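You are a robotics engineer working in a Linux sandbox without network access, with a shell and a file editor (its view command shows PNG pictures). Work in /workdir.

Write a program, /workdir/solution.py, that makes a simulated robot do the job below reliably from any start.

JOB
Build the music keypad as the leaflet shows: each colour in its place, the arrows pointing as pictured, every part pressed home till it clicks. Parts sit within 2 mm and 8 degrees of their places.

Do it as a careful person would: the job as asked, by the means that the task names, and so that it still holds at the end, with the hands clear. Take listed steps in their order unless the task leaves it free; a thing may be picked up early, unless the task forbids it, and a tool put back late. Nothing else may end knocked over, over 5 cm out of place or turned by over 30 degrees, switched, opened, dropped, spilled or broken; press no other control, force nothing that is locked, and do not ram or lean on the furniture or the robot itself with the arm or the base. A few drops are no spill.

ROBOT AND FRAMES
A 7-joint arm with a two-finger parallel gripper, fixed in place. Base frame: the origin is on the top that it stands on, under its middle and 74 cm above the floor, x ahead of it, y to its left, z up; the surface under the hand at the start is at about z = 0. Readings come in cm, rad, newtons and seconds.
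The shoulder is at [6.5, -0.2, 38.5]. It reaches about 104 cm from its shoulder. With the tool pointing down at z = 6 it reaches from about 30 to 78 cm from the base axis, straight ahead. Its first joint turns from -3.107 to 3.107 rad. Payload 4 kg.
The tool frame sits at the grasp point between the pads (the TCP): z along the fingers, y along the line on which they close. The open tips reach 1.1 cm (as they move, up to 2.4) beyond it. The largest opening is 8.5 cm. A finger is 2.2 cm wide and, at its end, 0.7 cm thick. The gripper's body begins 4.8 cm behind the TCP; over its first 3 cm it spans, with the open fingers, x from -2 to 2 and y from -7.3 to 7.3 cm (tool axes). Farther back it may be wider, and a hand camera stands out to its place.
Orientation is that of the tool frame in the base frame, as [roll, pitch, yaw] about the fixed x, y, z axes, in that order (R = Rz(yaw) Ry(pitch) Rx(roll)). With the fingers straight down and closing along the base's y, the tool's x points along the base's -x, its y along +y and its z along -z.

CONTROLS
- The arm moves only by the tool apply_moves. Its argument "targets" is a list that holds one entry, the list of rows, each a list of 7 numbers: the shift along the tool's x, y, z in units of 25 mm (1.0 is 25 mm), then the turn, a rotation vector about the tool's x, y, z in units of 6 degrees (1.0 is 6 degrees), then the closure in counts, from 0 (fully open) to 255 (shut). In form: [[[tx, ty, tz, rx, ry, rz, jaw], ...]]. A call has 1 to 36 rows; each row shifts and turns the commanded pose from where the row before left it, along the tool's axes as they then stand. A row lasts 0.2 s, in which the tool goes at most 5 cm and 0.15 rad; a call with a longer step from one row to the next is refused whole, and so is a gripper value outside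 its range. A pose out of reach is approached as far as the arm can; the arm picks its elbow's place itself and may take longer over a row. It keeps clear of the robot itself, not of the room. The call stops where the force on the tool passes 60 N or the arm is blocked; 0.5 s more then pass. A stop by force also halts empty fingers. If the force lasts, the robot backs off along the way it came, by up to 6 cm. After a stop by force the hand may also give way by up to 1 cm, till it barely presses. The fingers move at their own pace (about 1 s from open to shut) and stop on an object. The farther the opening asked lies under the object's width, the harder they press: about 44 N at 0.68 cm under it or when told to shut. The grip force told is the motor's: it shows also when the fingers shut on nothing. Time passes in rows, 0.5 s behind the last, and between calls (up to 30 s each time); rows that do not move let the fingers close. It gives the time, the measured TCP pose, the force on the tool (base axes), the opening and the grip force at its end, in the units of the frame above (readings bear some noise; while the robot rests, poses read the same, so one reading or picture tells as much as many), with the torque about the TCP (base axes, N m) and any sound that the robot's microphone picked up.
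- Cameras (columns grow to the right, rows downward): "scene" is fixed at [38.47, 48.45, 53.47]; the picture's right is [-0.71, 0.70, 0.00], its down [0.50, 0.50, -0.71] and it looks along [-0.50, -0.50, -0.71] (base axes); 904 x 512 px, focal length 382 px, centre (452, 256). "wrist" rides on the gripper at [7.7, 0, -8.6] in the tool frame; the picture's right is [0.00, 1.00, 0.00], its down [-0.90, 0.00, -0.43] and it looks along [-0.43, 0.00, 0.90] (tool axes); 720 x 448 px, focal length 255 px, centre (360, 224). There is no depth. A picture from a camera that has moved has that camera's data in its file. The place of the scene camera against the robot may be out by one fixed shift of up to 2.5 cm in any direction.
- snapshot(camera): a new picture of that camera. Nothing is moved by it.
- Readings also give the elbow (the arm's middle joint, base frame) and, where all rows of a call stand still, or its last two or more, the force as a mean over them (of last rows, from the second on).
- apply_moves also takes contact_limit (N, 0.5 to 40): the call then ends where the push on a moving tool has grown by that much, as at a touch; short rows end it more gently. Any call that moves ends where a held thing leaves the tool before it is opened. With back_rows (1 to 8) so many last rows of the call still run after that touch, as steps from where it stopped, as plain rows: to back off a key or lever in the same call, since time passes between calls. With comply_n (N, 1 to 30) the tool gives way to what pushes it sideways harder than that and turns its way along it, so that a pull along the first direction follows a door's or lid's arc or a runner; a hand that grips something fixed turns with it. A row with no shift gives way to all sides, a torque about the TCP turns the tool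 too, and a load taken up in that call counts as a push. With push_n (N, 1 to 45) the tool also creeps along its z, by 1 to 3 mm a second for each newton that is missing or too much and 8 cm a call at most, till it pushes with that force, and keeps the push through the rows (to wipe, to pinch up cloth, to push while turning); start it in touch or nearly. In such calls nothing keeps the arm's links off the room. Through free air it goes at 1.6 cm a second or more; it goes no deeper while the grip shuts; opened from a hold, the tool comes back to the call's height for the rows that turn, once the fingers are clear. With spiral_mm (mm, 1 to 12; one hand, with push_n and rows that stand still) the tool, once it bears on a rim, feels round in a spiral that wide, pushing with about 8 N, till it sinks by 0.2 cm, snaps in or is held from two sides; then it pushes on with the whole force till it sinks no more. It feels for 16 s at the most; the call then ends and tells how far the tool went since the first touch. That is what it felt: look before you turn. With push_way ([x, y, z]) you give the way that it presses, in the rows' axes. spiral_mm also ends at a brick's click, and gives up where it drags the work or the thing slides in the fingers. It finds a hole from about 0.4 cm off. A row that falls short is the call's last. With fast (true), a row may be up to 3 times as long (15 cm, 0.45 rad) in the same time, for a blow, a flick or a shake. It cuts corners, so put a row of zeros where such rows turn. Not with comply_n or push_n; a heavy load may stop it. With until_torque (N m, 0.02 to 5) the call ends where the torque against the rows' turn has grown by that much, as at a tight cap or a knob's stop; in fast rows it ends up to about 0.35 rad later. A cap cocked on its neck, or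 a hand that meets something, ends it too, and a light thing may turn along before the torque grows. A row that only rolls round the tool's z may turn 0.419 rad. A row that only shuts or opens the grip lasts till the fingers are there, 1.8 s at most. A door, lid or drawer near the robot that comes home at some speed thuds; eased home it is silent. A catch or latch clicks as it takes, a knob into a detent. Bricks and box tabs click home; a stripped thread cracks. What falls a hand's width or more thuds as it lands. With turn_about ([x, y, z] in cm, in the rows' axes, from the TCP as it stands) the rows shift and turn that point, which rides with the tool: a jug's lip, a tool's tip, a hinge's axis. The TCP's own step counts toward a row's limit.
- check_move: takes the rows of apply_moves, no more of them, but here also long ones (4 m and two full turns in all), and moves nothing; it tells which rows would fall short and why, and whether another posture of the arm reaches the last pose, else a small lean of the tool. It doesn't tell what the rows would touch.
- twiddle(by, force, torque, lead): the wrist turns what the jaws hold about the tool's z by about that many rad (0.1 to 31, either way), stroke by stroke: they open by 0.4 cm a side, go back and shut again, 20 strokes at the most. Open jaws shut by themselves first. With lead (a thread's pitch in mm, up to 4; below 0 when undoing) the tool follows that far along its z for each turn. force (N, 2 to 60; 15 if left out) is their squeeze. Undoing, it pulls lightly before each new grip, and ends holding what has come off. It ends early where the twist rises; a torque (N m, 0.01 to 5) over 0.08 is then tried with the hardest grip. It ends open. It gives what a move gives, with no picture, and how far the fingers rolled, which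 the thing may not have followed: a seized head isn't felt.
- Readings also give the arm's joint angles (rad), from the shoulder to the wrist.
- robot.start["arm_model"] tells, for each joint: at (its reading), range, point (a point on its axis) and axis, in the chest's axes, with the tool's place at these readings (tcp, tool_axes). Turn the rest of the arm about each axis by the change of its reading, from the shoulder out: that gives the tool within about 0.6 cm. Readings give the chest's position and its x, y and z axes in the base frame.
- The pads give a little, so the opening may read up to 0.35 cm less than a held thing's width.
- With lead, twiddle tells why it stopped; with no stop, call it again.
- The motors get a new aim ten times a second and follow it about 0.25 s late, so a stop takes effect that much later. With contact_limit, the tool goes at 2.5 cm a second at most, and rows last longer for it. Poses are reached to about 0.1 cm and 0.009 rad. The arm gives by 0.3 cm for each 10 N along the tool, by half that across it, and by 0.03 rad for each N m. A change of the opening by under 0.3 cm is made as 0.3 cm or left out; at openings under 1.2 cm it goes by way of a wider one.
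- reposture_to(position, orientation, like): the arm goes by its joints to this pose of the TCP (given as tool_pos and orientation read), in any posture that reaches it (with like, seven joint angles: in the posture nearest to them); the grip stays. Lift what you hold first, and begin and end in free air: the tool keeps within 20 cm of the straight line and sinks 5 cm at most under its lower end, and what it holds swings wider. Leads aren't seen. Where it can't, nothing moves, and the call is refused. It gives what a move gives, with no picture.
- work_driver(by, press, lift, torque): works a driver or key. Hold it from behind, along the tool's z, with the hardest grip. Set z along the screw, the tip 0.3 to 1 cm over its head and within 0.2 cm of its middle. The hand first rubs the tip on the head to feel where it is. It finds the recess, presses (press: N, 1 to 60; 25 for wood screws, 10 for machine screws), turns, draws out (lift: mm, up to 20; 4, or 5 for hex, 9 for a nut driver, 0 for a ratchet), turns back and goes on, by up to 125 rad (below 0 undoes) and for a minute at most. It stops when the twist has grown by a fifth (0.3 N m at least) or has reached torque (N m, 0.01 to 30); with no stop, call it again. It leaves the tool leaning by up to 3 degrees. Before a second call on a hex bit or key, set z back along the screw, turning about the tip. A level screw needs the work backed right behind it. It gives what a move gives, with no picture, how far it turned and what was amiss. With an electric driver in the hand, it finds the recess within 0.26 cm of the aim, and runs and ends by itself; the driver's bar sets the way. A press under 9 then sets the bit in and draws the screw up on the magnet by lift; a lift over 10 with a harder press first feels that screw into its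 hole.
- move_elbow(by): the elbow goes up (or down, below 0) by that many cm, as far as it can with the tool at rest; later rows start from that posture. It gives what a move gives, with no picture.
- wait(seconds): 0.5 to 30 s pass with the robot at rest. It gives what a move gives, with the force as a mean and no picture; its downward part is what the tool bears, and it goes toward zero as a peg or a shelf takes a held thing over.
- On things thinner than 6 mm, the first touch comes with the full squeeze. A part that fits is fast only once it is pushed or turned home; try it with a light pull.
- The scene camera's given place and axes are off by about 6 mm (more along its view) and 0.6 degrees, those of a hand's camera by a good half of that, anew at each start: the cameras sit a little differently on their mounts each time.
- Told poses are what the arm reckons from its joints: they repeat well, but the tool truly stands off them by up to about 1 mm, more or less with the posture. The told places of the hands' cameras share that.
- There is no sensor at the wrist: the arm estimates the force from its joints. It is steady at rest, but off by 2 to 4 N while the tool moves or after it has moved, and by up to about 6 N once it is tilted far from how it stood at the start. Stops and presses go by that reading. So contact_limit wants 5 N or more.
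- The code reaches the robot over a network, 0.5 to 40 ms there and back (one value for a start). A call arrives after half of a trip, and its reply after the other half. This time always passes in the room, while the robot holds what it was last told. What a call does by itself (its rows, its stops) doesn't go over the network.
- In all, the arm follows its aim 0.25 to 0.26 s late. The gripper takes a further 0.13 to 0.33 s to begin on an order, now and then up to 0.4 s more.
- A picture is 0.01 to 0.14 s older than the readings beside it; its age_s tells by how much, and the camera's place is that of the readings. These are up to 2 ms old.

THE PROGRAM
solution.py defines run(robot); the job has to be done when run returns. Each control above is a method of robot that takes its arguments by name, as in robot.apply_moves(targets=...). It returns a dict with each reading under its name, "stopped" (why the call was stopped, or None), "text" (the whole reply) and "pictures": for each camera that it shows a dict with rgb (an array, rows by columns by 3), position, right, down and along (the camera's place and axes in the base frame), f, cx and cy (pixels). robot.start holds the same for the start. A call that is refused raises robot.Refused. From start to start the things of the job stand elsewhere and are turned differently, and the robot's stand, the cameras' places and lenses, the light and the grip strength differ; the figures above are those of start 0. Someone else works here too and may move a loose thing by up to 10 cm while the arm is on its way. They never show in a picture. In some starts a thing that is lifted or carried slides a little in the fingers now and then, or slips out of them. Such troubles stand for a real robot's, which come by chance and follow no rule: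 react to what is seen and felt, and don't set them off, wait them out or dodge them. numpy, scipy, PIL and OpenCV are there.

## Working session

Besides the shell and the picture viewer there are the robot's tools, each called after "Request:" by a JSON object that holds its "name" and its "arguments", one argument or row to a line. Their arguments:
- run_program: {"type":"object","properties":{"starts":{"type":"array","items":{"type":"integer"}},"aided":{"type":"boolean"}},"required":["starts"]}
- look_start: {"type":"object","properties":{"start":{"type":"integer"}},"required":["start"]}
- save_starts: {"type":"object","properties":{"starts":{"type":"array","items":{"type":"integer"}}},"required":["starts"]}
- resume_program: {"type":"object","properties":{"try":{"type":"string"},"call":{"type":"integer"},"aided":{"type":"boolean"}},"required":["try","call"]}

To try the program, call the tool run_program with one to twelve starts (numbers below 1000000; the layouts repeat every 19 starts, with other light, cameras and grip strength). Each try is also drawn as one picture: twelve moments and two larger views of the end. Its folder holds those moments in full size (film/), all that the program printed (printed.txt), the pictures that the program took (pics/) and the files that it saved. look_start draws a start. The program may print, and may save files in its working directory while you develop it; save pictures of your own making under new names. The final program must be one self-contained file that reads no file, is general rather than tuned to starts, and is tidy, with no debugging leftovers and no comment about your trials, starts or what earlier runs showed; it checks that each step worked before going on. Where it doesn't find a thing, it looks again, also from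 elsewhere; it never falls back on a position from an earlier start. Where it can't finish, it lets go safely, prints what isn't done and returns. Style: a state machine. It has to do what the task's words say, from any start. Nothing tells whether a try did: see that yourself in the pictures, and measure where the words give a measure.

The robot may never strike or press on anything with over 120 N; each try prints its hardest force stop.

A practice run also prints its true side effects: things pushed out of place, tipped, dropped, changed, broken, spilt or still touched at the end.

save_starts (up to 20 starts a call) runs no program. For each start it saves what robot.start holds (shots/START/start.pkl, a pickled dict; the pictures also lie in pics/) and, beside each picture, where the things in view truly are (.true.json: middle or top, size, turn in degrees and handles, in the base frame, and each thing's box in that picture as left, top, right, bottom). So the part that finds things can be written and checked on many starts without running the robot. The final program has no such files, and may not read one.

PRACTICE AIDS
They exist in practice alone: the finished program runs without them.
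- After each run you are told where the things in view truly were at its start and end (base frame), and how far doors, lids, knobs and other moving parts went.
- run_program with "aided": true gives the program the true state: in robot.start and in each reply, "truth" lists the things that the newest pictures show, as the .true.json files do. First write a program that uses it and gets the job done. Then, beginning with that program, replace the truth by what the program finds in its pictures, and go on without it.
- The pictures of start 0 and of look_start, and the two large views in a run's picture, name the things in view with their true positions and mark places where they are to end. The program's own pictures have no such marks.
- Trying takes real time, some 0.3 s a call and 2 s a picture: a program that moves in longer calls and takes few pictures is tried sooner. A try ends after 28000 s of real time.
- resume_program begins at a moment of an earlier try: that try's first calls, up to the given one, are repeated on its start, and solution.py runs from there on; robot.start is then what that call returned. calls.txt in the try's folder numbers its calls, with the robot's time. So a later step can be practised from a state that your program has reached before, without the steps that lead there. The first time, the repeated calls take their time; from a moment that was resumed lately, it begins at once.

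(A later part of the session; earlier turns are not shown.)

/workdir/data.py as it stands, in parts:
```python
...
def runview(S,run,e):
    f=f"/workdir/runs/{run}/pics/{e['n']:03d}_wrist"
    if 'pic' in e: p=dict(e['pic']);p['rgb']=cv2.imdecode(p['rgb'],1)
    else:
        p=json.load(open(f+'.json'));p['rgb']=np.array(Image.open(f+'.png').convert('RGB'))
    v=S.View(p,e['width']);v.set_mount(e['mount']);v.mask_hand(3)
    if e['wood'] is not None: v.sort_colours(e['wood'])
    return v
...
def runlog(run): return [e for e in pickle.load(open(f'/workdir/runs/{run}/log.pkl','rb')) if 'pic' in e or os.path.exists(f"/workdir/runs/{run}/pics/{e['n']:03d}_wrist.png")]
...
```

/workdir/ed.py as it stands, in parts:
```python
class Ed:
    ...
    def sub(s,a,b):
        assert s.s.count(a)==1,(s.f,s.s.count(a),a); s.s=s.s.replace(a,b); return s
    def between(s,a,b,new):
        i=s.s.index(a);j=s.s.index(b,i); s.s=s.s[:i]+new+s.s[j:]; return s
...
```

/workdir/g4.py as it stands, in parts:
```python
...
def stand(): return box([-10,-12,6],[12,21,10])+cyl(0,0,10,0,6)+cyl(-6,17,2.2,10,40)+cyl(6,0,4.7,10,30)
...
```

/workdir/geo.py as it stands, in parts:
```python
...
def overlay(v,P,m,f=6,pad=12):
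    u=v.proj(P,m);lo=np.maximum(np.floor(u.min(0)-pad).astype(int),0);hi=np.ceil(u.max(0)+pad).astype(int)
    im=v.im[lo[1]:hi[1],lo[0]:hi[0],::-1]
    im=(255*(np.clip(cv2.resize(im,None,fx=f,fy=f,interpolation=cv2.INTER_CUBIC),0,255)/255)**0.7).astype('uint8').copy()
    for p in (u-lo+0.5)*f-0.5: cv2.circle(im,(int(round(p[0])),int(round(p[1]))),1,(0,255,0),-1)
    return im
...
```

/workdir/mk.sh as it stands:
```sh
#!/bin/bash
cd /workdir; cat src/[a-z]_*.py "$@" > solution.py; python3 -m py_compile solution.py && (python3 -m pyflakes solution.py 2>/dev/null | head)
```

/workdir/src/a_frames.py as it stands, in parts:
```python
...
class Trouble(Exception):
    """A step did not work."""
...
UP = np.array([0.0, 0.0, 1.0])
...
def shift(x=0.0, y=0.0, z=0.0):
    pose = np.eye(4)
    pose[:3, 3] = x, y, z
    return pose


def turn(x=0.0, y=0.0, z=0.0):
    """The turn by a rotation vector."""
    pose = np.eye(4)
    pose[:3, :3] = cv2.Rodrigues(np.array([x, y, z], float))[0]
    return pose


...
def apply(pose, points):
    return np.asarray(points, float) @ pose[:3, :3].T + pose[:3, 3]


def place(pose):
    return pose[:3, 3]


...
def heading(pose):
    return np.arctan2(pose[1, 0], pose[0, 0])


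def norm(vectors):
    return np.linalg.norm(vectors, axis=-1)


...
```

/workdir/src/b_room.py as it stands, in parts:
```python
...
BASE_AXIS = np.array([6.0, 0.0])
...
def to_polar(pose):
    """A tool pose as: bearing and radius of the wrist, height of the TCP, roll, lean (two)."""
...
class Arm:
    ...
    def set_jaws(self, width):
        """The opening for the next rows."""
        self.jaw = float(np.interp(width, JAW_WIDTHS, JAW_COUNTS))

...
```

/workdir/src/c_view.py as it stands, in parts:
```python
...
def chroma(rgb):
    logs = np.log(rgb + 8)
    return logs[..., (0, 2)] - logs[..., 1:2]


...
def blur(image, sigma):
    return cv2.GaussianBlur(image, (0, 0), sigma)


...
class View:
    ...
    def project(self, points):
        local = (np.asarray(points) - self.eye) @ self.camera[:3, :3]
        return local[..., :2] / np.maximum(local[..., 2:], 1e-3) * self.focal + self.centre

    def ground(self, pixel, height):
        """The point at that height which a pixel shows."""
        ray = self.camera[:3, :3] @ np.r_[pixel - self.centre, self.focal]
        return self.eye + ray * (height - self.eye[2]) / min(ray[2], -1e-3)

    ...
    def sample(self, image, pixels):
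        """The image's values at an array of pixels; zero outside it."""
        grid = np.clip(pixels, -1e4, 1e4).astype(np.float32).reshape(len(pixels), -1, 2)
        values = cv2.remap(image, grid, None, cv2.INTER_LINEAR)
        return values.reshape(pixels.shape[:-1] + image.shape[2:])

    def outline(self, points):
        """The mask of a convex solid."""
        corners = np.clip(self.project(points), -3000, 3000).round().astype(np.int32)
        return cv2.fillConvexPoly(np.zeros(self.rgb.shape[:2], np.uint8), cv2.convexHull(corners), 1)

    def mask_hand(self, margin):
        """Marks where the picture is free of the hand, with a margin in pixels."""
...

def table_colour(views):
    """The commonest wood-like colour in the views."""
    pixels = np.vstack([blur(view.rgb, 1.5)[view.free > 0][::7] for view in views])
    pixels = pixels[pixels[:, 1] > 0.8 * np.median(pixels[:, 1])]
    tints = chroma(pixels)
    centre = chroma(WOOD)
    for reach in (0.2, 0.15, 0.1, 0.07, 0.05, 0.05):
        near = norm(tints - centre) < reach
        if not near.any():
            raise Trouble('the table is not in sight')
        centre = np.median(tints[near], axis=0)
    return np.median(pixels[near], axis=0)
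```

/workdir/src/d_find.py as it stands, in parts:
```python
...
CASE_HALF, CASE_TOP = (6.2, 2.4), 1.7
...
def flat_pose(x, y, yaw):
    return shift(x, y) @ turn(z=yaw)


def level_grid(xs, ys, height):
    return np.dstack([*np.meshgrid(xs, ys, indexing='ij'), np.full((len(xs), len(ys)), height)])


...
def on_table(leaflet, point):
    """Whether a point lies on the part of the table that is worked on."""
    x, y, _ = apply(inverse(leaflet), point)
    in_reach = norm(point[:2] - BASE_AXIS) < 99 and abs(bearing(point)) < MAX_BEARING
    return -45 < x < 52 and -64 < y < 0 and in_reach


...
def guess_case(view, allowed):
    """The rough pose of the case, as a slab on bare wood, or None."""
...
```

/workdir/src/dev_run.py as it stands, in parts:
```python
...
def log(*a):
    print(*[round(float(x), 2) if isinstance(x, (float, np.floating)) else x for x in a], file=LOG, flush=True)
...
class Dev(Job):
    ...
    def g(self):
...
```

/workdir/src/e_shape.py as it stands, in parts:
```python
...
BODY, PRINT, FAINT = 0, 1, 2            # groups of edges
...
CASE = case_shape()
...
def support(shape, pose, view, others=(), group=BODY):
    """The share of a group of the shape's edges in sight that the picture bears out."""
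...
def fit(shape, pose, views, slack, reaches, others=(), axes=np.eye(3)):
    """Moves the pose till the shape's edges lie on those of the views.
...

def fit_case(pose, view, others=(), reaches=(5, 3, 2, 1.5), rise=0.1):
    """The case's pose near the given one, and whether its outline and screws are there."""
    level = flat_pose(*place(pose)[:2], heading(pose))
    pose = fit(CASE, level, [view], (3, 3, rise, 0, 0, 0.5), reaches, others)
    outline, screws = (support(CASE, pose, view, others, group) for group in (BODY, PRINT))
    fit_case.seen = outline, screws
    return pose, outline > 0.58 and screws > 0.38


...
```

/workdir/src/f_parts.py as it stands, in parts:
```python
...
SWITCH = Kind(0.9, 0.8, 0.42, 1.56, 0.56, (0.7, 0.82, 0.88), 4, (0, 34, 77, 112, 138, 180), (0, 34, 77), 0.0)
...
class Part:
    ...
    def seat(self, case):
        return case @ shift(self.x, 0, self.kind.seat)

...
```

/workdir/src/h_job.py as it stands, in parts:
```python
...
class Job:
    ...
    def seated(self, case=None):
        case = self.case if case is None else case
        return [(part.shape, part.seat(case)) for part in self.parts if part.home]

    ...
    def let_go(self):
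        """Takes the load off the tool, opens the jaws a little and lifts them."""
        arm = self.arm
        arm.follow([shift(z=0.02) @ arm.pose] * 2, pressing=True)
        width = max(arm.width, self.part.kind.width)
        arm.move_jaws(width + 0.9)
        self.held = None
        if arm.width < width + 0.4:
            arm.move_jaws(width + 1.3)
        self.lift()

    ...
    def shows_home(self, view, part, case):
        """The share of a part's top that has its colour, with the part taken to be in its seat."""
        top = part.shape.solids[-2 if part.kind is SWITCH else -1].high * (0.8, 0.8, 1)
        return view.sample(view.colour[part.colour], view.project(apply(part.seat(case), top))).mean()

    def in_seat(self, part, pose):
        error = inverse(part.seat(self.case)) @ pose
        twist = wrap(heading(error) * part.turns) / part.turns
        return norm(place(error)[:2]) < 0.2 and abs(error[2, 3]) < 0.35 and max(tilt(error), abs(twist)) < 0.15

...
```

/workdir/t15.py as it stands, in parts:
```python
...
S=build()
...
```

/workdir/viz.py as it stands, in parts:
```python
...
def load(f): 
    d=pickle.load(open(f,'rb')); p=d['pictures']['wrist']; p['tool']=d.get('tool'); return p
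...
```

```bash
cd /workdir && sed -n 331,620p src/h_job.py; cat src/dev_run.py; cat t15.py t16.py data.py
```

```text
    def calibrate(self):
        """Finds the camera's true place on the hand, by looking at the case from all round."""
        side = 1 if to_polar(self.arm.aim)[3] > 0 else -1
        views, poses = [], []
        for roll, ahead, distance in ((2, 6, 7), (2, 1, 12), (0.7, 7, 8), (-0.7, 2, 7), (-2, 7, 13), (-2, 2, 7)):
            middle = apply(self.case, CASE_TOP * UP)
            view = self.look_at(middle, ahead, (distance, distance + 4, distance + 9), side * roll)
            pose = self.case_in(view)
            if pose is not None:
                self.case = pose
                views.append(view)
                poses.append(pose)
        if len(views) < 4:
            raise Trouble('the case was lost from sight')
        mount, case, errors = calibrate(views, poses)
        self.errors = errors
        if max(errors) > 0.15:
            raise Trouble('the case moved while it was looked at')
        self.mount, self.case, self.calibrated = mount, case, True
        return self.next_part

    def next_part(self):
        part = next((part for part in self.parts if not part.home), None)
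        if part is not self.part:
            self.part, self.failed, self.loose = part, [], False
            self.troubles = self.moves = self.slides = 0
            self.arm.heard = ''
        return self.seek if part else self.inspect

    def seek(self):
        """Goes through the spots of the part's colour, and looks around if none of them is it."""
        part = self.part
        near = None if part.pose is None else place(part.pose)
        search, tried, best = None, [], (0, None, [])

        def promise(spot):
            if part.pose is None:
                return spot.score - 0.3 * self.on_case(spot.point)
            return spot.score - 0.04 * norm(spot.point - near)

        for looks in itertools.count():
            least = 0.6 if looks < 2 and part.pose is None else 0.08 if looks else 0.3
            while best[0] < SURE and (spots := [
                    spot for spot in self.spots if spot.colour == part.colour and spot.score > least
                    and all(norm(spot.point - point) > 1.5 for point in tried)]):
                tried.append(max(spots, key=promise).point)
                best = max(best, self.measure(tried[-1]), key=lambda found: found[0])
            search = search or self.look_around(tried[0] if tried else near)
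            if best[0] >= SURE or next(search, None) is None:
                break
        self.sure = best[0]
        if best[0] < 0.25:
            self.troubles += 4
            raise Trouble(f'the {part.name} is not in sight')
        self.vague, part.pose, self.views = best[0] < SURE, best[1], best[2]
        return self.choose

    def measure(self, point):
        """Looks at a spot from several sides: how surely it is the part, its pose, and the views.

        Two views do for a part that stands untouched; any other is also seen from low down.
        """
        part, looked, views, pixels = self.part, [], [], []
        sure, pose = 0, None
        for ahead in (6.5, 0.5, 0.5, 0.5, 0.5):
            try:
                view = self.look_at(point, ahead, (6.5, 10, 15), unlike=looked)
            except NoView:
                continue
            looked.append(view)
            height = 0.9 + CASE_TOP * self.on_case(point)
            near = [(view.ground(view.project(spot.point), height), spot.score)
                    for spot in find_spots(view, part.colour)]
            near = [(other, score) for other, score in near if norm((other - point)[:2]) < 3]
            if not near:
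                if views or (len(looked) == 1 and part.pose is not None):
                    continue
                break
            point = max(near, key=lambda spot: spot[1] - 0.15 * norm(spot[0] - point))[0]
            views.append(view)
            pixels.append(view.project(point))
            if len(views) > 1:
                sure, pose = self.identify(views, triangulate(views, pixels))
                untouched = part.pose is None and sure > 0.6 and tilt(pose) < 0.1
                if untouched or sure < 0.2 or len(views) == 4:
                    break
        return sure, pose, views

    def identify(self, views, point):
        """How surely the thing at the point is the part and not another of its colour; its pose."""
        pose, sure = estimate(self.part, views, point, self.keypad())
        for other in self.parts:
            if other.colour == self.part.colour and other is not self.part and not other.home:
                if estimate(other, views, point, self.keypad())[1] > sure:
                    return 0, None
        return sure, pose

    def choose(self):
        """Plans to fit the part at once or, where that cannot be done, to set it down better."""
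        part = self.part
        raised = part.lowest(part.pose) > 0.35
        if self.on_case(place(part.pose), 3) and not any(
                self.track_case(view, [(part.shape, part.pose)]) for view in self.views):
            self.relocate_case()
        if self.in_seat(part, part.pose) and not (self.loose or self.vague):
            part.home = part.clicked
            return self.next_part if part.home else self.press
        if raised and part.clicked:
            self.relocate_case()
            raise Trouble(f'the {part.name} has clicked but is not seen in its seat')
        planner, spot = self.planner(), self.free_spot()
        cost, self.plan = np.inf, None
        if not self.vague:
            cost, self.plan = planner.fitting(part, part.pose, self.case)
            if raised or cost > (np.inf if self.moves else 4.5) or self.plan is None:
                self.plan = planner.moving(part, part.pose, self.case, spot) or self.plan
        self.plan = self.plan or planner.clearing(part, part.pose, spot)
        return self.grasp

    def grasp(self):
        arm, part, plan = self.arm, self.part, self.plan
        arm.set_jaws(plan.opening)
        self.go(backed_off(plan.pick(part.pose)))
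        view = self.look()
        if not plan.rough:
            pose = settle(part, part.pose, [*self.views, view], self.keypad())
            self.sure = support(part.shape, pose, view, self.keypad())
            if self.sure < 0.4:
                self.failed += [plan.pick(part.pose)] * (self.troubles % 2)
                raise Trouble(f'the {part.name} is no longer where it was')
            part.pose = pose
        pick = plan.pick(part.pose)
        self.failed.append(pick)
        arm.straight(pick @ shift(z=-2.2))
        if not arm.straight(pick, 0.5, contact_limit=TOUCH + 1) and apart(arm.pose, pick)[0] > 0.2:
            raise Trouble('the fingers met something')
        arm.move_jaws(0)
        least = part.kind.width - (0.06 if part.kind is SWITCH else 0.25) if plan.release is None else 0.7
        if not least < arm.width < plan.opening - 0.3:
            self.let_go()
            raise Trouble(f'the {part.name} was not gripped well')
        self.failed.pop()
        self.held, self.hold_width = inverse(arm.pose) @ part.pose @ plan.turned, arm.width
        if not plan.rough:
            self.held[:3, :3], self.held[1, 3] = inverse(plan.grip)[:3, :3], 0
        self.spots = [spot for spot in self.spots if self.is_neighbour(spot)]
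        self.misses, self.loose, part.clicked, arm.heard = 0, False, False, ''
        free = shift(z=1) @ arm.aim
        arm.follow([free, *line(free, backed_off(free), 2.0)])
        self.check_hold()
        return self.carry if plan.release is None else self.set_down

    def carry(self):
        self.go(hovering(self.part.seat(self.case) @ inverse(self.held)))
        return self.insert

    def insert(self):
        """Measures the case once more, and pushes the held part into its seat."""
        arm, part = self.arm, self.part
        self.check_hold()
        view = self.look()
        if not self.track_case(view, [(part.shape, view.tool @ self.held)]):
            return self.find_case
        if self.has_slid(view):
            self.slides += 1
            if self.slides % 3:
                raise Trouble(f'the {part.name} slid in the fingers')
        goal = part.seat(self.case) @ inverse(self.held)
        arm.straight(shift(z=part.kind.entry + 0.4) @ goal, 1.0)
        self.check_hold()
        self.touch_down(goal, 0.6)
        self.height = arm.pose[2, 3] - goal[2, 3]
        self.check_hold()
        if not self.clicked() and arm.pose[2, 3] - goal[2, 3] > part.kind.entered:
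            arm.feel_round()
        if arm.pose[2, 3] - goal[2, 3] < 0.7:
            self.bear_down(14 if part.kind is SWITCH else 24)
        height = self.height2 = arm.pose[2, 3] - goal[2, 3]
        if self.clicked() or -0.4 < height < part.kind.entered:
            part.pose = part.seat(self.case)
            self.let_go()
            return self.verify
        self.misses += 1
        arm.follow([shift(z=0.02) @ arm.pose], pressing=True)
        self.lift()
        if self.misses > 1:
            raise Trouble(f'the {part.name} does not go in')
        return self.insert

    def press(self):
        """Presses a part that is in its seat home with the shut fingers."""
        arm, part, planner = self.arm, self.part, self.planner()
        top = part.seat(self.case) @ shift(z=2 * part.middle()[2] - part.kind.grip)
        goal = min((top @ grip for grip in fitting_grips(part.kind)), key=lambda pose: (
            planner.effort(pose, hovering(pose)) + 6 * lean(pose) + 0.3 * apart(pose, arm.aim)[1]))
        arm.set_jaws(0)
        self.go(hovering(goal))
        arm.move_jaws(0)
        arm.straight(shift(z=0.7) @ goal, 1.0)
        self.touch_down(goal, 0.8)
        self.bear_down(FULL_PRESS)
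        height = self.height2 = arm.pose[2, 3] - goal[2, 3]
        arm.follow([shift(z=0.02) @ arm.pose] * 2, pressing=True)
        self.lift()
        if not self.clicked():
            self.misses += 1
            self.loose = height > 0.2 or self.misses > 1
            raise Trouble(f'the {part.name} did not click')
        return self.verify

    def verify(self):
        """Checks in a picture that the part is in its seat, the right way round."""
        part = self.part
        part.clicked |= self.clicked()
        self.arm.move_jaws(3.0)
        view = self.look()
        if not self.track_case(view, [(part.shape, part.seat(self.case))]):
            return self.find_case
        if not self.seen_in_seat(part, view):
            raise Trouble(f'the {part.name} is not seen in its seat')
        part.home = part.clicked
        return self.next_part if part.home else self.press

    def set_down(self):
        arm, part, release = self.arm, self.part, self.plan.release
        self.go(hovering(release))
        arm.straight(shift(z=1.2) @ release)
        self.check_hold()
        self.touch_down(release, 0.8)
        part.pose = arm.pose @ self.held
        self.let_go()
        self.spots.append(Spot(part.colour, apply(part.pose, part.middle()), 1.0))
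        self.moves += 1
        if self.moves > 8:
            raise Trouble(f'the {part.name} is still not ready to be fitted')
        return self.seek

    def recover(self):
        """Draws back after a step that did not work, and finds where to go on."""
        arm, part = self.arm, self.part
        arm.reset_aim()
        if self.leaflet is None:
            return self.survey
        if self.held is None and arm.pose[2, 3] < TRAVEL_HEIGHT - 0.3:
            arm.straight(backed_off(arm.aim))
        self.lift()
        if self.held is not None:
            if self.holding():
                return self.put_aside
            part.pose, self.held = arm.pose @ self.held, None
            part.clicked = self.clicked()
            self.spots = [spot for spot in self.spots if spot.colour != part.colour]
        return self.next_part if self.calibrated else self.find_case

    def put_aside(self):
        """Sets the held part down as it is, to take it anew."""
        self.plan.release = self.planner().putting(
            self.part, inverse(self.held), self.arm.pose @ self.held, self.free_spot())
        return self.set_down

    def inspect(self):
        """Looks over the finished keypad; a part that two views miss is sought again."""
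        doubted = [part for part in self.parts if part.kind is not SWITCH]
        for roll in (0.8, -0.8):
            view = self.look_at(apply(self.case, CASE_TOP * UP), 4, (9, 13, 18), roll)
            if not self.track_case(view, []):
                self.relocate_case()
                raise Trouble('the keypad was not where it had been')
            doubted = [part for part in doubted if not self.seen_in_seat(part, view)]
            if not doubted:
                return None
        self.inspections += 1
        for part in doubted:
            part.home = False
        return self.next_part if self.inspections < 3 else None

    def give_up(self):
        """Lowers what is still held till it touches, lets go and lifts the hand clear."""
        self.arm.reset_aim()
        if self.held is not None and self.holding():
            self.touch_down(shift(z=-self.part.lowest(self.arm.aim @ self.held)) @ self.arm.aim, 0.5)
            self.let_go()
        self.lift()
        return None


def run(robot):
    Job(robot).run()


import pickle, time, traceback
class Spy:
    def __init__(s, robot):
        s.r = robot; s.truth = {}; s.Refused = robot.Refused; s.start = robot.start; s.n = 0; s.pics = []; s.maxf = 0; s.upd(robot.start)
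    def upd(s, r):
        for t in (r.get('truth') or []): s.truth[t['name'].replace('key ', '').replace('volume ', '')] = t
    def __getattr__(s, k):
        def call(**kw):
            s.n += 1
            if s.n > 1300: raise RuntimeError('too many calls')
            r = getattr(s.r, k)(**kw); s.upd(r)
            if 'spiral_mm' in kw: log('     SPIRAL', r['t'], r['tool_pos'], r['contact_force'], r['stopped'], '|', ' '.join(l for l in r['text'].splitlines() if ':' not in l[:18] or 'heard' in l))
            if k == 'snapshot':
                s.last = dict(r['pictures'][kw['camera']]); s.last['rgb'] = cv2.imencode('.jpg', s.last['rgb'], [cv2.IMWRITE_JPEG_QUALITY, 99, cv2.IMWRITE_JPEG_SAMPLING_FACTOR, cv2.IMWRITE_JPEG_SAMPLING_FACTOR_444])[1]
                if 'heard' in r['text']: log('     snapshot heard', r['text'][-80:])
                return r
            if 'contact_force' in r: s.maxf = max(s.maxf, norm(np.array(r['contact_force'])))
            if k != 'move_elbow' and (r.get('stopped') or 'heard' in r['text'] or 'reach' in r['text'] or (k == 'apply_moves' and norm(np.array(r['contact_force'])) > 6)):
                st = r.get('stopped') or ''
                log('     #%d' % s.n, r.get('tool_pos'), r.get('contact_force'), r.get('grip_width'), 'touch' if 'changed by as much' in st else st[:90], *[l for l in r['text'].splitlines() if 'heard' in l or 'reach' in l])
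            return r
        return call
LOG = open('log.txt', 'w')
np.set_printoptions(suppress=True, linewidth=200, precision=2)
def log(*a):
    print(*[round(float(x), 2) if isinstance(x, (float, np.floating)) else x for x in a], file=LOG, flush=True)
SUM = []
class Dev(Job):
    def picture(self):
        v = Job.picture(self); sp = self.robot
        sp.pics.append(dict(pic=sp.last, n=sp.n, state=self.state, part=self.part and self.part.name, held=self.held, case=self.case, pose=self.part and self.part.pose, mount=self.mount, wood=self.wood, width=v.width, truth=dict(sp.truth), home=[p.name for p in self.parts if p.home], leaflet=self.leaflet))
        return v
    def has_slid(self, view):
        r = Job.has_slid(self, view); t = self.robot.truth.get(self.part.name)
        log('  inhand', r, *self.seen, 'w', self.hold_width, self.arm.width, 'true', self.terr(view.tool @ self.held, view.tool), t and t['tilt'])
        return r
    def measure(self, point):
        r = Job.measure(self, point); log('  measure', point, r[0], len(r[2]), r[1] is not None and np.degrees(tilt(r[1])), *([x[0] for x in estimate.trials if x[1] is not None and x[1][:3, 2] @ r[1][:3, 2] < 0.95][:1] if r[1] is not None else [])); return r
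    def seen_in_seat(self, part, view):
        r = Job.seen_in_seat(self, part, view); log('  share', part.name, r, *self.share, 'case', np.array(fit_case.seen), place(self.case)); return r
    def terr(self, pose, tool):
        t = self.robot.truth.get(self.part.name)
        if not t: return ''
        return tool[:3, :3].T @ (apply(pose, self.part.middle()) - t['centre'])
    def restore(self):
        L = pickle.load(open(f'/workdir/runs/{RESUME[0]}/log.pkl', 'rb')); now = [e for e in L if e['n'] > RESUME[1]][0]
        self.mount, self.wood, self.leaflet, self.case, self.calibrated = now['mount'], now['wood'], now['leaflet'], now['case'], True
        self.room = [TABLE, *STAND, *leaflet_blocks(self.leaflet)]
        for p in self.parts: p.home = p.clicked = p.name in now['home']
        for e in L:
            if e['n'] <= RESUME[1] and e['held'] is None:
                p = dict(e['pic']); p['rgb'] = cv2.imdecode(p['rgb'], 1); v = View(p, e['width']); v.set_mount(self.mount); v.mask_hand(6); v.sort_colours(self.wood)
                if e['state'] == 'survey': self.overviews.append(v)
                self.note_spots(v)
        self.arm.set_jaws(self.arm.width); self.robot.n = RESUME[1]
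        return self.next_part
def sp_t(self):
    t = self.robot.truth.get(self.part.name); return t and (t['centre'], t['tilt'])
def wrapstate(name):
    f = getattr(Job, name)
    def g(self):
        if name == 'survey' and RESUME: return self.restore()
        self.state = name; log(name, '#%d' % self.robot.n, self.part and self.part.name, 't', self.arm.reply['t'])
        try:
            r = HOOK[name](self) if name in HOOK else None
            r = r or f(self)
        except (Trouble, self.robot.Refused) as e: log('  TROUBLE', e, getattr(self, 'sure', ''), self.part and sp_t(self)); SUM.append(f'{name}:{e}'); raise
        if name == 'survey': log('  votes', self.votes, len(self.overviews), place(self.leaflet), np.degrees(heading(self.leaflet)))
        if name == 'calibrate': log('  ', place(self.mount), np.round(self.errors, 2), place(self.case))
        if name == 'seek': log('  sure', self.sure, place(self.part.pose), 'tilt', np.degrees(tilt(self.part.pose)), self.terr(self.part.pose, np.eye(4)), sp_t(self))
        if name == 'choose' and r == self.grasp: log('  pick', to_polar(self.plan.pick(self.part.pose)), 'to', to_polar(self.plan.release if self.plan.release is not None else self.part.seat(self.case) @ self.plan.grip), 'FIT' if self.plan.release is None else 'ROUGH' if self.plan.rough else 'MOVE', self.plan.opening)
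        if name == 'grasp': log('  w', self.hold_width, 'held', place(self.held), 'sure', self.sure)
        if name == 'insert' and r != self.find_case:
            log('   case', np.array(fit_case.seen), 'height', self.height, self.height2, '->', r.__name__)
            if r != self.verify: SUM.append(f'{self.part.name}>{r.__name__}')
        if name == 'press': log('  height', self.height2)
        if name == 'set_down': SUM.append(f'{self.part.name} set down')
        return r
    g.__name__ = name; setattr(Dev, name, g)
HOOK = {}; RESUME = None
for n in 'survey find_case calibrate seek choose grasp carry insert press verify set_down recover put_aside inspect give_up'.split(): wrapstate(n)
def run(robot):
    sp = Spy(robot); job = Dev(sp); t = time.process_time()
    try: job.run()
    except Exception: traceback.print_exc(); log(traceback.format_exc())
    import collections; print(dict(collections.Counter(s for s in SUM if ':' not in s)), 'calls', sp.n, 'pics', len(sp.pics), 't', job.arm.reply['t'], 'cpu', round(time.process_time() - t), 'maxf', round(sp.maxf))
    pickle.dump(sp.pics[:330], open('log.pkl', 'wb'))
from data import *
S=build()
def fview(run,n,w=0):
    f=f"/workdir/runs/{run}/pics/{n:03d}_wrist";p=json.load(open(f+'.json'));p['rgb']=np.array(Image.open(f+'.png').convert('RGB'))
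    v=S.View(p,w);v.mask_hand(12);return v
if __name__=='__main__':
    vs=[fview('027_start72',n) for n in (6,8,11)];w=S.table_colour(vs);print(w,S.chroma(w),S.chroma(S.WOOD))
    v=vs[1];print('true wood',np.median(v.rgb[150:200,450:600].reshape(-1,3),0),S.chroma(np.median(v.rgb[150:200,450:600].reshape(-1,3),0)))
    L=runlog('027_start83');ims=[]
    print(L[8]['wood'],S.chroma(L[8]['wood']))
    for e in L[5:11]:
        v=runview(S,None,e);v.mask_hand(12);g=S.guess_case(v,lambda p:S.on_table(L[8]['leaflet'],p))
        print(e['n'],e['state'],g is not None and S.place(g))
        if g is not None:
            for pose in (g,g@S.turn(z=np.pi)):
                pose,_=S.fit_case(pose,v,[],(8,5,3),.3);pose,seen=S.fit_case(pose,v,[],(2,1.5),.3);print('   ',S.place(pose),seen,np.round(S.fit_case.seen,2),round(S.support(S.CASE,pose,v,[],S.FAINT),2))
                if e['state']!='survey': ims.append(cv2.resize(overlay(S,v,S.CASE,pose,3),(480,300)))
    cv2.imwrite('v/a.png',np.hstack(ims[:3]))
from t15 import *
from scipy import ndimage
def modes(views):
    px=[]
    for v in views:
        ax=np.arange(-50,50,1.0);g=S.level_grid(ax+6,ax,0);r=S.norm(g[...,:2]-S.BASE_AXIS)
        u=v.project(g);ok=(v.sample(v.free,u)>0.9)&(r>22)&(r<42)&(S.norm((g-v.eye)[...,:2])<40)
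        px.append(v.sample(S.blur(v.rgb,1.5),u)[ok])
    px=np.vstack(px);px=px[px[:,1]>0.7*np.median(px[:,1])];t=S.chroma(px)
    d=S.norm(t[:,None]-t[None,::5]);c=(d<0.07).sum(0);b=t[::5][c.argmax()]
    far=S.norm(t[::5]-b)>0.15;j=(c*far).argmax()
    return b.round(2),round(c.max()/len(t),2),(t[::5][j]-b).round(2),round(c[j]/len(t),2),(b-S.chroma(S.table_colour(views))).round(2)
print(72,*modes([fview('027_start72',n) for n in (6,8,11)]))
for f in sorted(glob.glob('runs/02[1457]_*/log.pkl')):
    L=pickle.load(open(f,'rb'))[:3];vs=[]
    for e in L:
        e['wood']=None;v=runview(S,None,e);v.mask_hand(12);vs.append(v)
    print(f[5:-8],*modes(vs))
import pickle,glob,numpy as np,cv2,sys,types
from geo import tile
np.set_printoptions(suppress=True,linewidth=170,precision=3)
def build(*parts):
    m=types.ModuleType('S');sys.modules['S']=m
    exec(compile(''.join(open(f).read() for f in sorted(glob.glob('/workdir/src/[a-z]_*.py'))),'S','exec'),m.__dict__);return m
def logs(pat='runs/01[45]_start*/log.pkl'):
    for f in sorted(glob.glob('/workdir/'+pat),key=lambda f:int(f.split('start')[1].split('/')[0])):
        yield int(f.split('start')[1].split('/')[0]),pickle.load(open(f,'rb'))
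def show(im,k=1,g=0.7,inter=cv2.INTER_CUBIC):
    return (255*(np.clip(cv2.resize(np.ascontiguousarray(im[:,:,::-1],'float32'),None,fx=k,fy=k,interpolation=inter),0,255)/255)**g).astype('uint8')
def overlay(S,v,shape,pose,k=4,pad=8,others=()):
    e,w=shape.visible(pose,v,others);u=v.project(S.apply(pose,e[:,0]))
    lo=np.maximum(np.floor(u.min(0)-pad).astype(int),0);hi=np.ceil(u.max(0)+pad).astype(int)
    im=show(v.rgb[lo[1]:hi[1],lo[0]:hi[0]],k).copy()
    for p,ww in zip((u-lo+0.5)*k-0.5,w): cv2.circle(im,(int(round(p[0])),int(round(p[1]))),1,(0,255,0) if ww>0.6 else (255,255,0),-1)
    return im
def label(im,t):
    cv2.putText(im,t,(2,11),0,.42,(0,0,0),3);cv2.putText(im,t,(2,11),0,.42,(255,255,255));return im
def views(S,L,tag,wood=None,mount=None,margin=12):
    es=[e for e in L if e['tag']==tag];vs=[S.View(e['pic'],e['width']) for e in es]
    for v in vs:
        if mount is not None: v.set_mount(mount)
        v.mask_hand(margin)
    if wood is None: wood=S.table_colour(vs)
    for v in vs: v.sort_colours(wood)
    return es,vs,wood
import json
from PIL import Image
def runview(S,run,e):
    f=f"/workdir/runs/{run}/pics/{e['n']:03d}_wrist"
    if 'pic' in e: p=dict(e['pic']);p['rgb']=cv2.imdecode(p['rgb'],1)
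    else:
        p=json.load(open(f+'.json'));p['rgb']=np.array(Image.open(f+'.png').convert('RGB'))
    v=S.View(p,e['width']);v.set_mount(e['mount']);v.mask_hand(3)
    if e['wood'] is not None: v.sort_colours(e['wood'])
    return v
import os
def runlog(run): return [e for e in pickle.load(open(f'/workdir/runs/{run}/log.pkl','rb')) if 'pic' in e or os.path.exists(f"/workdir/runs/{run}/pics/{e['n']:03d}_wrist.png")]
def crop(v,X,n=90,k=3): return show(cv2.getRectSubPix(v.rgb,(n,n),tuple(v.project(np.array(X,float)))),k)
```

```bash
cd /workdir && cp -r src src_027 && cat > /tmp/e.py <<'EOF'
from ed import Ed
with Ed('c_view.py') as e:
    e.s = e.s[:e.s.index('def table_colour')] + '''def table_colour(views):
    """The commonest colour of the surface around the robot's stand."""
    grid = level_grid(*(centre + np.arange(-42.0, 43) for centre in BASE_AXIS), 0)
    around = abs(norm(grid[..., :2] - BASE_AXIS) - 32) < 10
    colours = np.zeros((0, 3))
    for view in views:
        pixels = view.project(grid)
        shown = (view.sample(view.free, pixels) > 0.9) & (norm((grid - view.eye)[..., :2]) < 40)
        colours = np.vstack([colours, view.sample(blur(view.rgb, 1.5), pixels)[around & shown]])
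    if len(colours) < 50:
        raise Trouble('the table is not in sight')
    colours = colours[colours[:, 1] > 0.7 * np.median(colours[:, 1])]
    alike = norm(chroma(colours[::5, None]) - chroma(colours)) < 0.07
    return np.median(colours[alike[alike.sum(1).argmax()]], axis=0)
'''
EOF
cat ed.py; PYTHONPATH=. python3 /tmp/e.py; python3 t16.py
```

```text
class Ed:
    def __init__(s,f): s.f='/workdir/src/'+f; s.s=open(s.f).read()
    def sub(s,a,b):
        assert s.s.count(a)==1,(s.f,s.s.count(a),a); s.s=s.s.replace(a,b); return s
    def between(s,a,b,new):
        i=s.s.index(a);j=s.s.index(b,i); s.s=s.s[:i]+new+s.s[j:]; return s
    def __enter__(s): return s
    def __exit__(s,e,*a):
        if e is None: open(s.f,'w').write(s.s)
72 [ 0.42 -0.45] 0.89 [-0.06  0.14] 0.03 [-0.01  0.02]
021_start1 [ 0.22 -0.34] 0.75 [-0.11  0.2 ] 0.15 [0.   0.01]
021_start3 [ 0.2 -0.3] 0.95 [-0.08  0.15] 0.01 [-0.01  0.02]
021_start5 [ 0.19 -0.35] 0.84 [-0.11  0.19] 0.11 [-0.01  0.02]
021_start8 [ 0.33 -0.42] 0.78 [-0.05  0.14] 0.2 [0.02 0.03]
024_start13 [ 0.25 -0.36] 0.97 [ 0.1  -0.11] 0.02 [0.02 0.01]
024_start16 [ 0.21 -0.33] 0.89 [-0.19  0.34] 0.02 [-0.01  0.02]
024_start17 [ 0.2  -0.34] 0.88 [ 0.09 -0.14] 0.02 [0.01 0.04]
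024_start18 [ 0.16 -0.23] 0.87 [-0.09  0.17] 0.01 [-0.02  0.03]
024_start2 [ 0.21 -0.36] 0.74 [-0.07  0.14] 0.13 [-0.    0.04]
024_start6 [ 0.23 -0.35] 0.95 [-0.12  0.21] 0.0 [0.01 0.02]
025_start10 [ 0.22 -0.28] 0.92 [ 0.26 -0.2 ] 0.0 [0.   0.02]
025_start17 [ 0.19 -0.34] 0.88 [ 0.11 -0.13] 0.02 [-0.    0.03]
025_start2 [ 0.21 -0.36] 0.74 [-0.07  0.14] 0.13 [-0.    0.04]
025_start4 [ 0.21 -0.35] 0.95 [-0.12  0.22] 0.0 [0.   0.01]
025_start9 [ 0.2 -0.3] 0.91 [ 0.11 -0.11] 0.04 [-0.    0.02]
027_start68 [ 0.18 -0.34] 0.91 [-0.1   0.17] 0.0 [-0.    0.04]
027_start71 [ 0.21 -0.35] 0.84 [-0.1   0.21] 0.08 [-0.01  0.03]
027_start76 [ 0.3  -0.38] 0.9 [-0.13  0.23] 0.0 [-0.01  0.03]
027_start83 [ 0.13 -0.28] 0.85 [ 0.1  -0.12] 0.05 [0.   0.02]
027_start88 [ 0.21 -0.36] 0.87 [-0.07  0.14] 0.04 [-0.02  0.03]
```

```bash
cd /workdir && cat > t17.py <<'EOF'
from t15 import *
for f in sorted(glob.glob('runs/02[1457]_*/log.pkl')):
    L=pickle.load(open(f,'rb'));old=L[6]['wood'];vs=[]
    for e in L[:3]:
        e['wood']=None;v=runview(S,None,e);v.mask_hand(12);vs.append(v)
    w=S.table_colour(vs)
    print(f[5:-8],w.round(),old.round(),(S.chroma(w)-S.chroma(old)).round(3))
EOF
python3 t17.py; python3 t15.py
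```

```text
021_start1 [152. 121.  83.] [142. 112.  76.] [-0.009  0.007]
021_start3 [146. 116.  82.] [145. 115.  79.] [-0.01  0.02]
021_start5 [135. 110.  74.] [143. 116.  77.] [-0.     0.006]
021_start8 [197. 142.  87.] [187. 134.  81.] [-0.004  0.012]
024_start13 [149. 116.  77.] [145. 113.  75.] [-0.002 -0.005]
024_start16 [127. 101.  69.] [131. 103.  70.] [-0.004  0.009]
024_start17 [155. 127.  84.] [141. 113.  74.] [-0.017  0.008]
024_start18 [143. 118.  89.] [131. 107.  78.] [-0.012  0.024]
024_start2 [160. 128.  83.] [152. 120.  77.] [-0.013  0.013]
024_start6 [176. 140.  94.] [164. 127.  83.] [-0.019  0.022]
025_start10 [122.  97.  69.] [127. 100.  70.] [-0.009  0.019]
025_start17 [156. 128.  85.] [141. 113.  74.] [-0.018  0.009]
025_start2 [159. 128.  83.] [152. 120.  77.] [-0.012  0.013]
025_start4 [145. 117.  79.] [133. 105.  70.] [-0.015  0.011]
025_start9 [156. 126.  90.] [140. 111.  77.] [-0.016  0.019]
027_start68 [161. 132.  87.] [151. 123.  80.] [-0.013  0.009]
027_start71 [134. 105.  70.] [133. 105.  68.] [-0.002  0.008]
027_start76 [160. 115.  75.] [152. 108.  69.] [-0.01   0.013]
027_start83 [156. 136.  99.] [140. 119.  84.] [-0.024  0.022]
027_start88 [138. 108.  71.] [136. 106.  68.] [-0.01   0.019]
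[182.594 116.081  69.291] [ 0.429 -0.473] [ 0.221 -0.353]
true wood [190. 125.  79.] [ 0.398 -0.424]
[140.147 118.877  83.962] [ 0.155 -0.322]
15 survey [57.457  6.057  0.   ]
    [57.179  5.573  0.04 ] True [0.72 0.4 ] 0.52
    [57.099  5.865 -0.101] False [0.38 0.47] 0.64
17 survey [56.578  6.529  0.   ]
    [56.906  6.3   -0.508] True [0.87 0.82] 0.82
    [56.726  6.357 -0.266] True [0.9  0.71] 0.52
19 find_case [56.967  6.352  0.   ]
    [57.082  6.383  0.25 ] False [0.3  0.52] 0.36
    [57.083  6.362  0.265] False [0.32 0.55] 0.25
21 find_case [57.086  6.358  0.   ]
    [57.123  6.356  0.205] False [0.33 0.53] 0.37
    [57.118  6.336  0.205] False [0.34 0.54] 0.3
23 find_case [57.03   6.312  0.   ]
    [57.084  6.35   0.229] False [0.3  0.56] 0.35
    [57.066  6.33   0.213] False [0.32 0.5 ] 0.26
25 find_case [57.151  6.503  0.   ]
    [57.119  6.363  0.235] False [0.36 0.52] 0.36
    [57.123  6.365  0.248] False [0.37 0.53] 0.36
```

```bash
cd /workdir && cat > /tmp/e.py <<'EOF'
from ed import Ed
with Ed('e_shape.py') as e:
    e.sub('''def fit_case(pose, view, others=(), reaches=(5, 3, 2, 1.5), rise=0.1):
    """The case's pose near the given one, and whether its outline and screws are there."""
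    level = flat_pose(*place(pose)[:2], heading(pose))
    pose = fit(CASE, level, [view], (3, 3, rise, 0, 0, 0.5), reaches, others)
''','''def fit_case(pose, view, others=(), reaches=(5, 3, 2, 1.5), rise=0.1, height=0.0):
    """The case's pose near the given one, and whether its outline and screws are there."""
    level = shift(z=height) @ flat_pose(*place(pose)[:2], heading(pose))
    pose = fit(CASE, level, [view], (3, 3, rise, 0, 0, 0.5), reaches, others)
''')
EOF
PYTHONPATH=. python3 /tmp/e.py; cat > t18.py <<'EOF'
from t15 import *
L=runlog('027_start83');ims=[]
for e in L[7:9]:
    v=runview(S,None,e);v.mask_hand(12);g=S.guess_case(v,lambda p:S.on_table(L[8]['leaflet'],p))
    print(e['n'],e['state'],g is not None and S.place(g),e['truth'].get('keypad case',e['truth'].keys()))
    for h in np.arange(-3,4)*0.4:
      for pose in (g,g@S.turn(z=np.pi)):
        c=v.ground(v.project(S.apply(pose,S.CASE_TOP*S.UP)),S.CASE_TOP+h)
        pose=S.flat_pose(*c[:2],S.heading(pose))
        pose,_=S.fit_case(pose,v,[],(8,5,3),.15,h);pose,seen=S.fit_case(pose,v,[],(2,1.5),.3,pose[2,3]);print('   ',round(h,1),S.place(pose),seen,np.round(S.fit_case.seen,2),round(S.support(S.CASE,pose,v,[],S.FAINT),2))
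        if e is L[7] and abs(abs(h)-0.4)<.1: ims.append(cv2.resize(overlay(S,v,S.CASE,pose,3),(600,380)))
cv2.imwrite('v/a.png',np.vstack([np.hstack(ims[:2]),np.hstack(ims[2:4])]))
EOF
python3 t18.py
```

```text
19 find_case [56.967  6.352  0.   ] {'name': 'keypad case', 'centre': [57.3, 6.4, 1.4], 'size': [12.4, 4.8, 2.8], 'yaw': 21.0, 'tilt': 0, 'foot_top_z': [0.0, 2.8]}
    -1.2 [57.112  6.278 -0.788] True [0.84 0.88] 0.87
    -1.2 [57.103  6.275 -0.784] True [0.84 0.89] 0.44
    -0.8 [57.112  6.279 -0.788] True [0.84 0.88] 0.87
    -0.8 [57.103  6.276 -0.783] True [0.84 0.89] 0.44
    -0.4 [57.112  6.279 -0.787] True [0.84 0.88] 0.87
    -0.4 [57.103  6.276 -0.782] True [0.84 0.89] 0.44
    0.0 [57.112  6.279 -0.786] True [0.84 0.88] 0.87
    0.0 [57.103  6.276 -0.782] True [0.84 0.89] 0.43
    0.4 [57.112  6.279 -0.786] True [0.84 0.88] 0.87
    0.4 [57.103  6.276 -0.78 ] True [0.84 0.89] 0.44
    0.8 [57.112  6.279 -0.785] True [0.84 0.88] 0.87
    0.8 [57.01   6.323 -0.525] True [0.7  0.55] 0.49
    1.2 [57.112  6.28  -0.784] True [0.84 0.88] 0.87
    1.2 [57.041  6.499  0.27 ] False [0.32 0.55] 0.34
21 find_case [57.086  6.358  0.   ] {'name': 'keypad case', 'centre': [57.3, 6.4, 1.4], 'size': [12.4, 4.8, 2.8], 'yaw': 21.0, 'tilt': 0, 'foot_top_z': [0.0, 2.8]}
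    -1.2 [57.106  6.278 -0.811] True [0.9  0.89] 0.85
    -1.2 [57.098  6.278 -0.8  ] True [0.9 0.9] 0.42
    -0.8 [57.106  6.278 -0.811] True [0.9  0.89] 0.85
    -0.8 [57.097  6.278 -0.799] True [0.9 0.9] 0.43
    -0.4 [57.106  6.279 -0.811] True [0.9  0.89] 0.85
    -0.4 [57.097  6.278 -0.798] True [0.89 0.9 ] 0.43
    0.0 [57.106  6.279 -0.811] True [0.9  0.89] 0.85
    0.0 [57.097  6.278 -0.798] True [0.9 0.9] 0.43
    0.4 [57.106  6.279 -0.81 ] True [0.9  0.89] 0.85
    0.4 [57.096  6.279 -0.796] True [0.89 0.9 ] 0.43
    0.8 [57.106  6.279 -0.81 ] True [0.9  0.89] 0.85
    0.8 [57.096  6.279 -0.793] True [0.89 0.9 ] 0.43
    1.2 [57.126  6.318 -0.701] True [0.8 0.8] 0.8
    1.2 [57.09   6.475  0.274] False [0.34 0.61] 0.32
```

View /workdir/v/a.png

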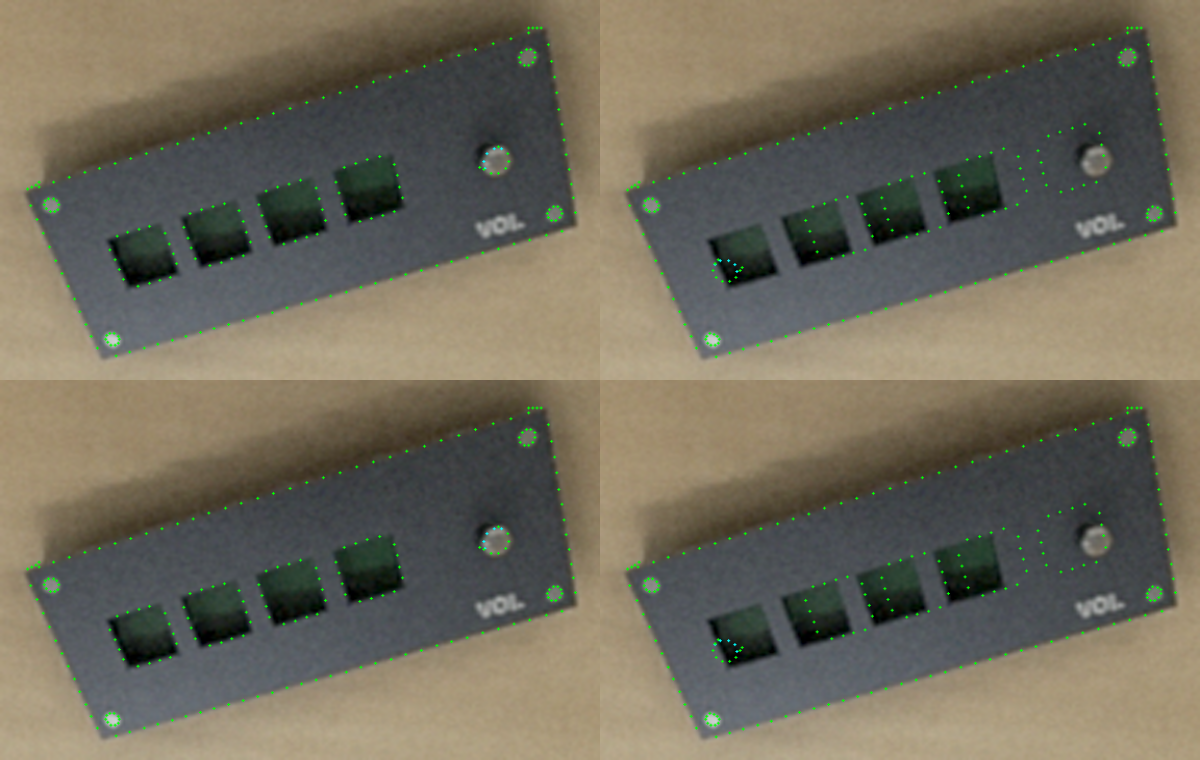

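```bash
cd /workdir && cat > /tmp/e.py <<'EOF'
from ed import Ed
with Ed('h_job.py') as e:
    e.between('''        trials, rise = [], 0.1 if self.calibrated else 0.3
''','''    def track_case''','''        if guess is None:
            return None
        trials, pixel = [], view.project(apply(guess, CASE_TOP * UP))
        for height, yaw in itertools.product((-0.8, 0, 0.8), heading(guess) + np.array([0, np.pi])):
            with contextlib.suppress(Trouble):
                pose = flat_pose(*view.ground(pixel, CASE_TOP + height)[:2], yaw)
                pose, _ = fit_case(pose, view, self.seated(pose), (8, 5, 3), 0.15, height)
                pose, seen = fit_case(pose, view, self.seated(pose), (2, 1.5), 0.3, pose[2, 3])
                if self.calibrated:
                    pose, seen = fit_case(pose, view, self.seated(pose), (2, 1.5))
                edges = [support(CASE, pose, view, self.seated(pose), group) for group in (BODY, FAINT)]
                parts = [self.shows_home(view, part, pose) for part in self.parts if part.home]
                if seen and edges[1] + sum(parts) > 0.3:
                    trials.append((sum(edges + parts), pose))
        return max(trials, key=lambda trial: trial[0], default=(0, None))[1]

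''')
EOF
PYTHONPATH=. python3 /tmp/e.py; grep -h "share" runs/02[4567]_*/log.txt | awk '{print $2,$3,$4,$5,$6,$7}' | tr -d '[]' | grep -v True | sort | head -50; echo;  grep -h "share" runs/02[4567]_*/log.txt | wc -l
```

```text
green switch False 0.58 0.01 0.06
red switch False 0.59 0.05 
yellow switch False 0.55 0.18 -0.06
yellow switch False 0.57 0.16 -0.17
yellow switch False 0.68 0.23 -0.05
yellow switch False 0.75 0.1 

261
```

View /workdir/v/t9.png

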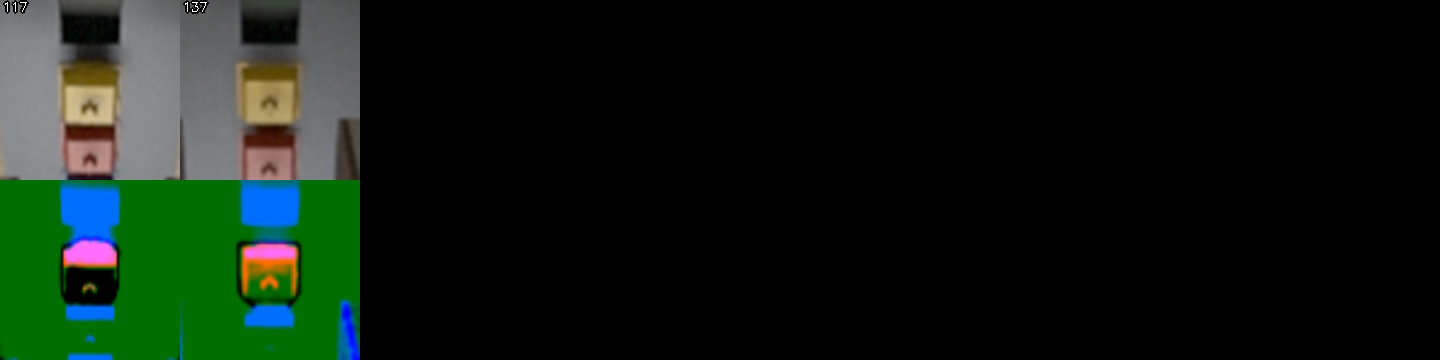

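```bash
cd /workdir && cat > /tmp/e.py <<'EOF'
from ed import Ed
with Ed('h_job.py') as e:
    e.between('''        """The share of a part's top that has its colour''','''    def in_seat''','''        """How clearly a part's colour shows at its seat, from 0 to 1; glossy faces may lack it."""
        body = part.shape.solids[-2 if part.kind is SWITCH else -1]
        mask = view.outline(apply(part.seat(case), np.vstack([body.low, body.high])))
        return min(1, 2.5 * (view.colour[part.colour] * mask).sum() / max(1, mask.sum()))

''')
    e.sub('''        arm = self.arm
        arm.set_jaws(0)
        start = to_polar(arm.pose)
''','''        arm, self.overviews, self.wood = self.arm, [], None
        arm.set_jaws(0)
        start = to_polar(arm.pose)
''')
EOF
PYTHONPATH=. python3 /tmp/e.py; ./mk.sh src/dev_run.py
```

```text
(no output)
```

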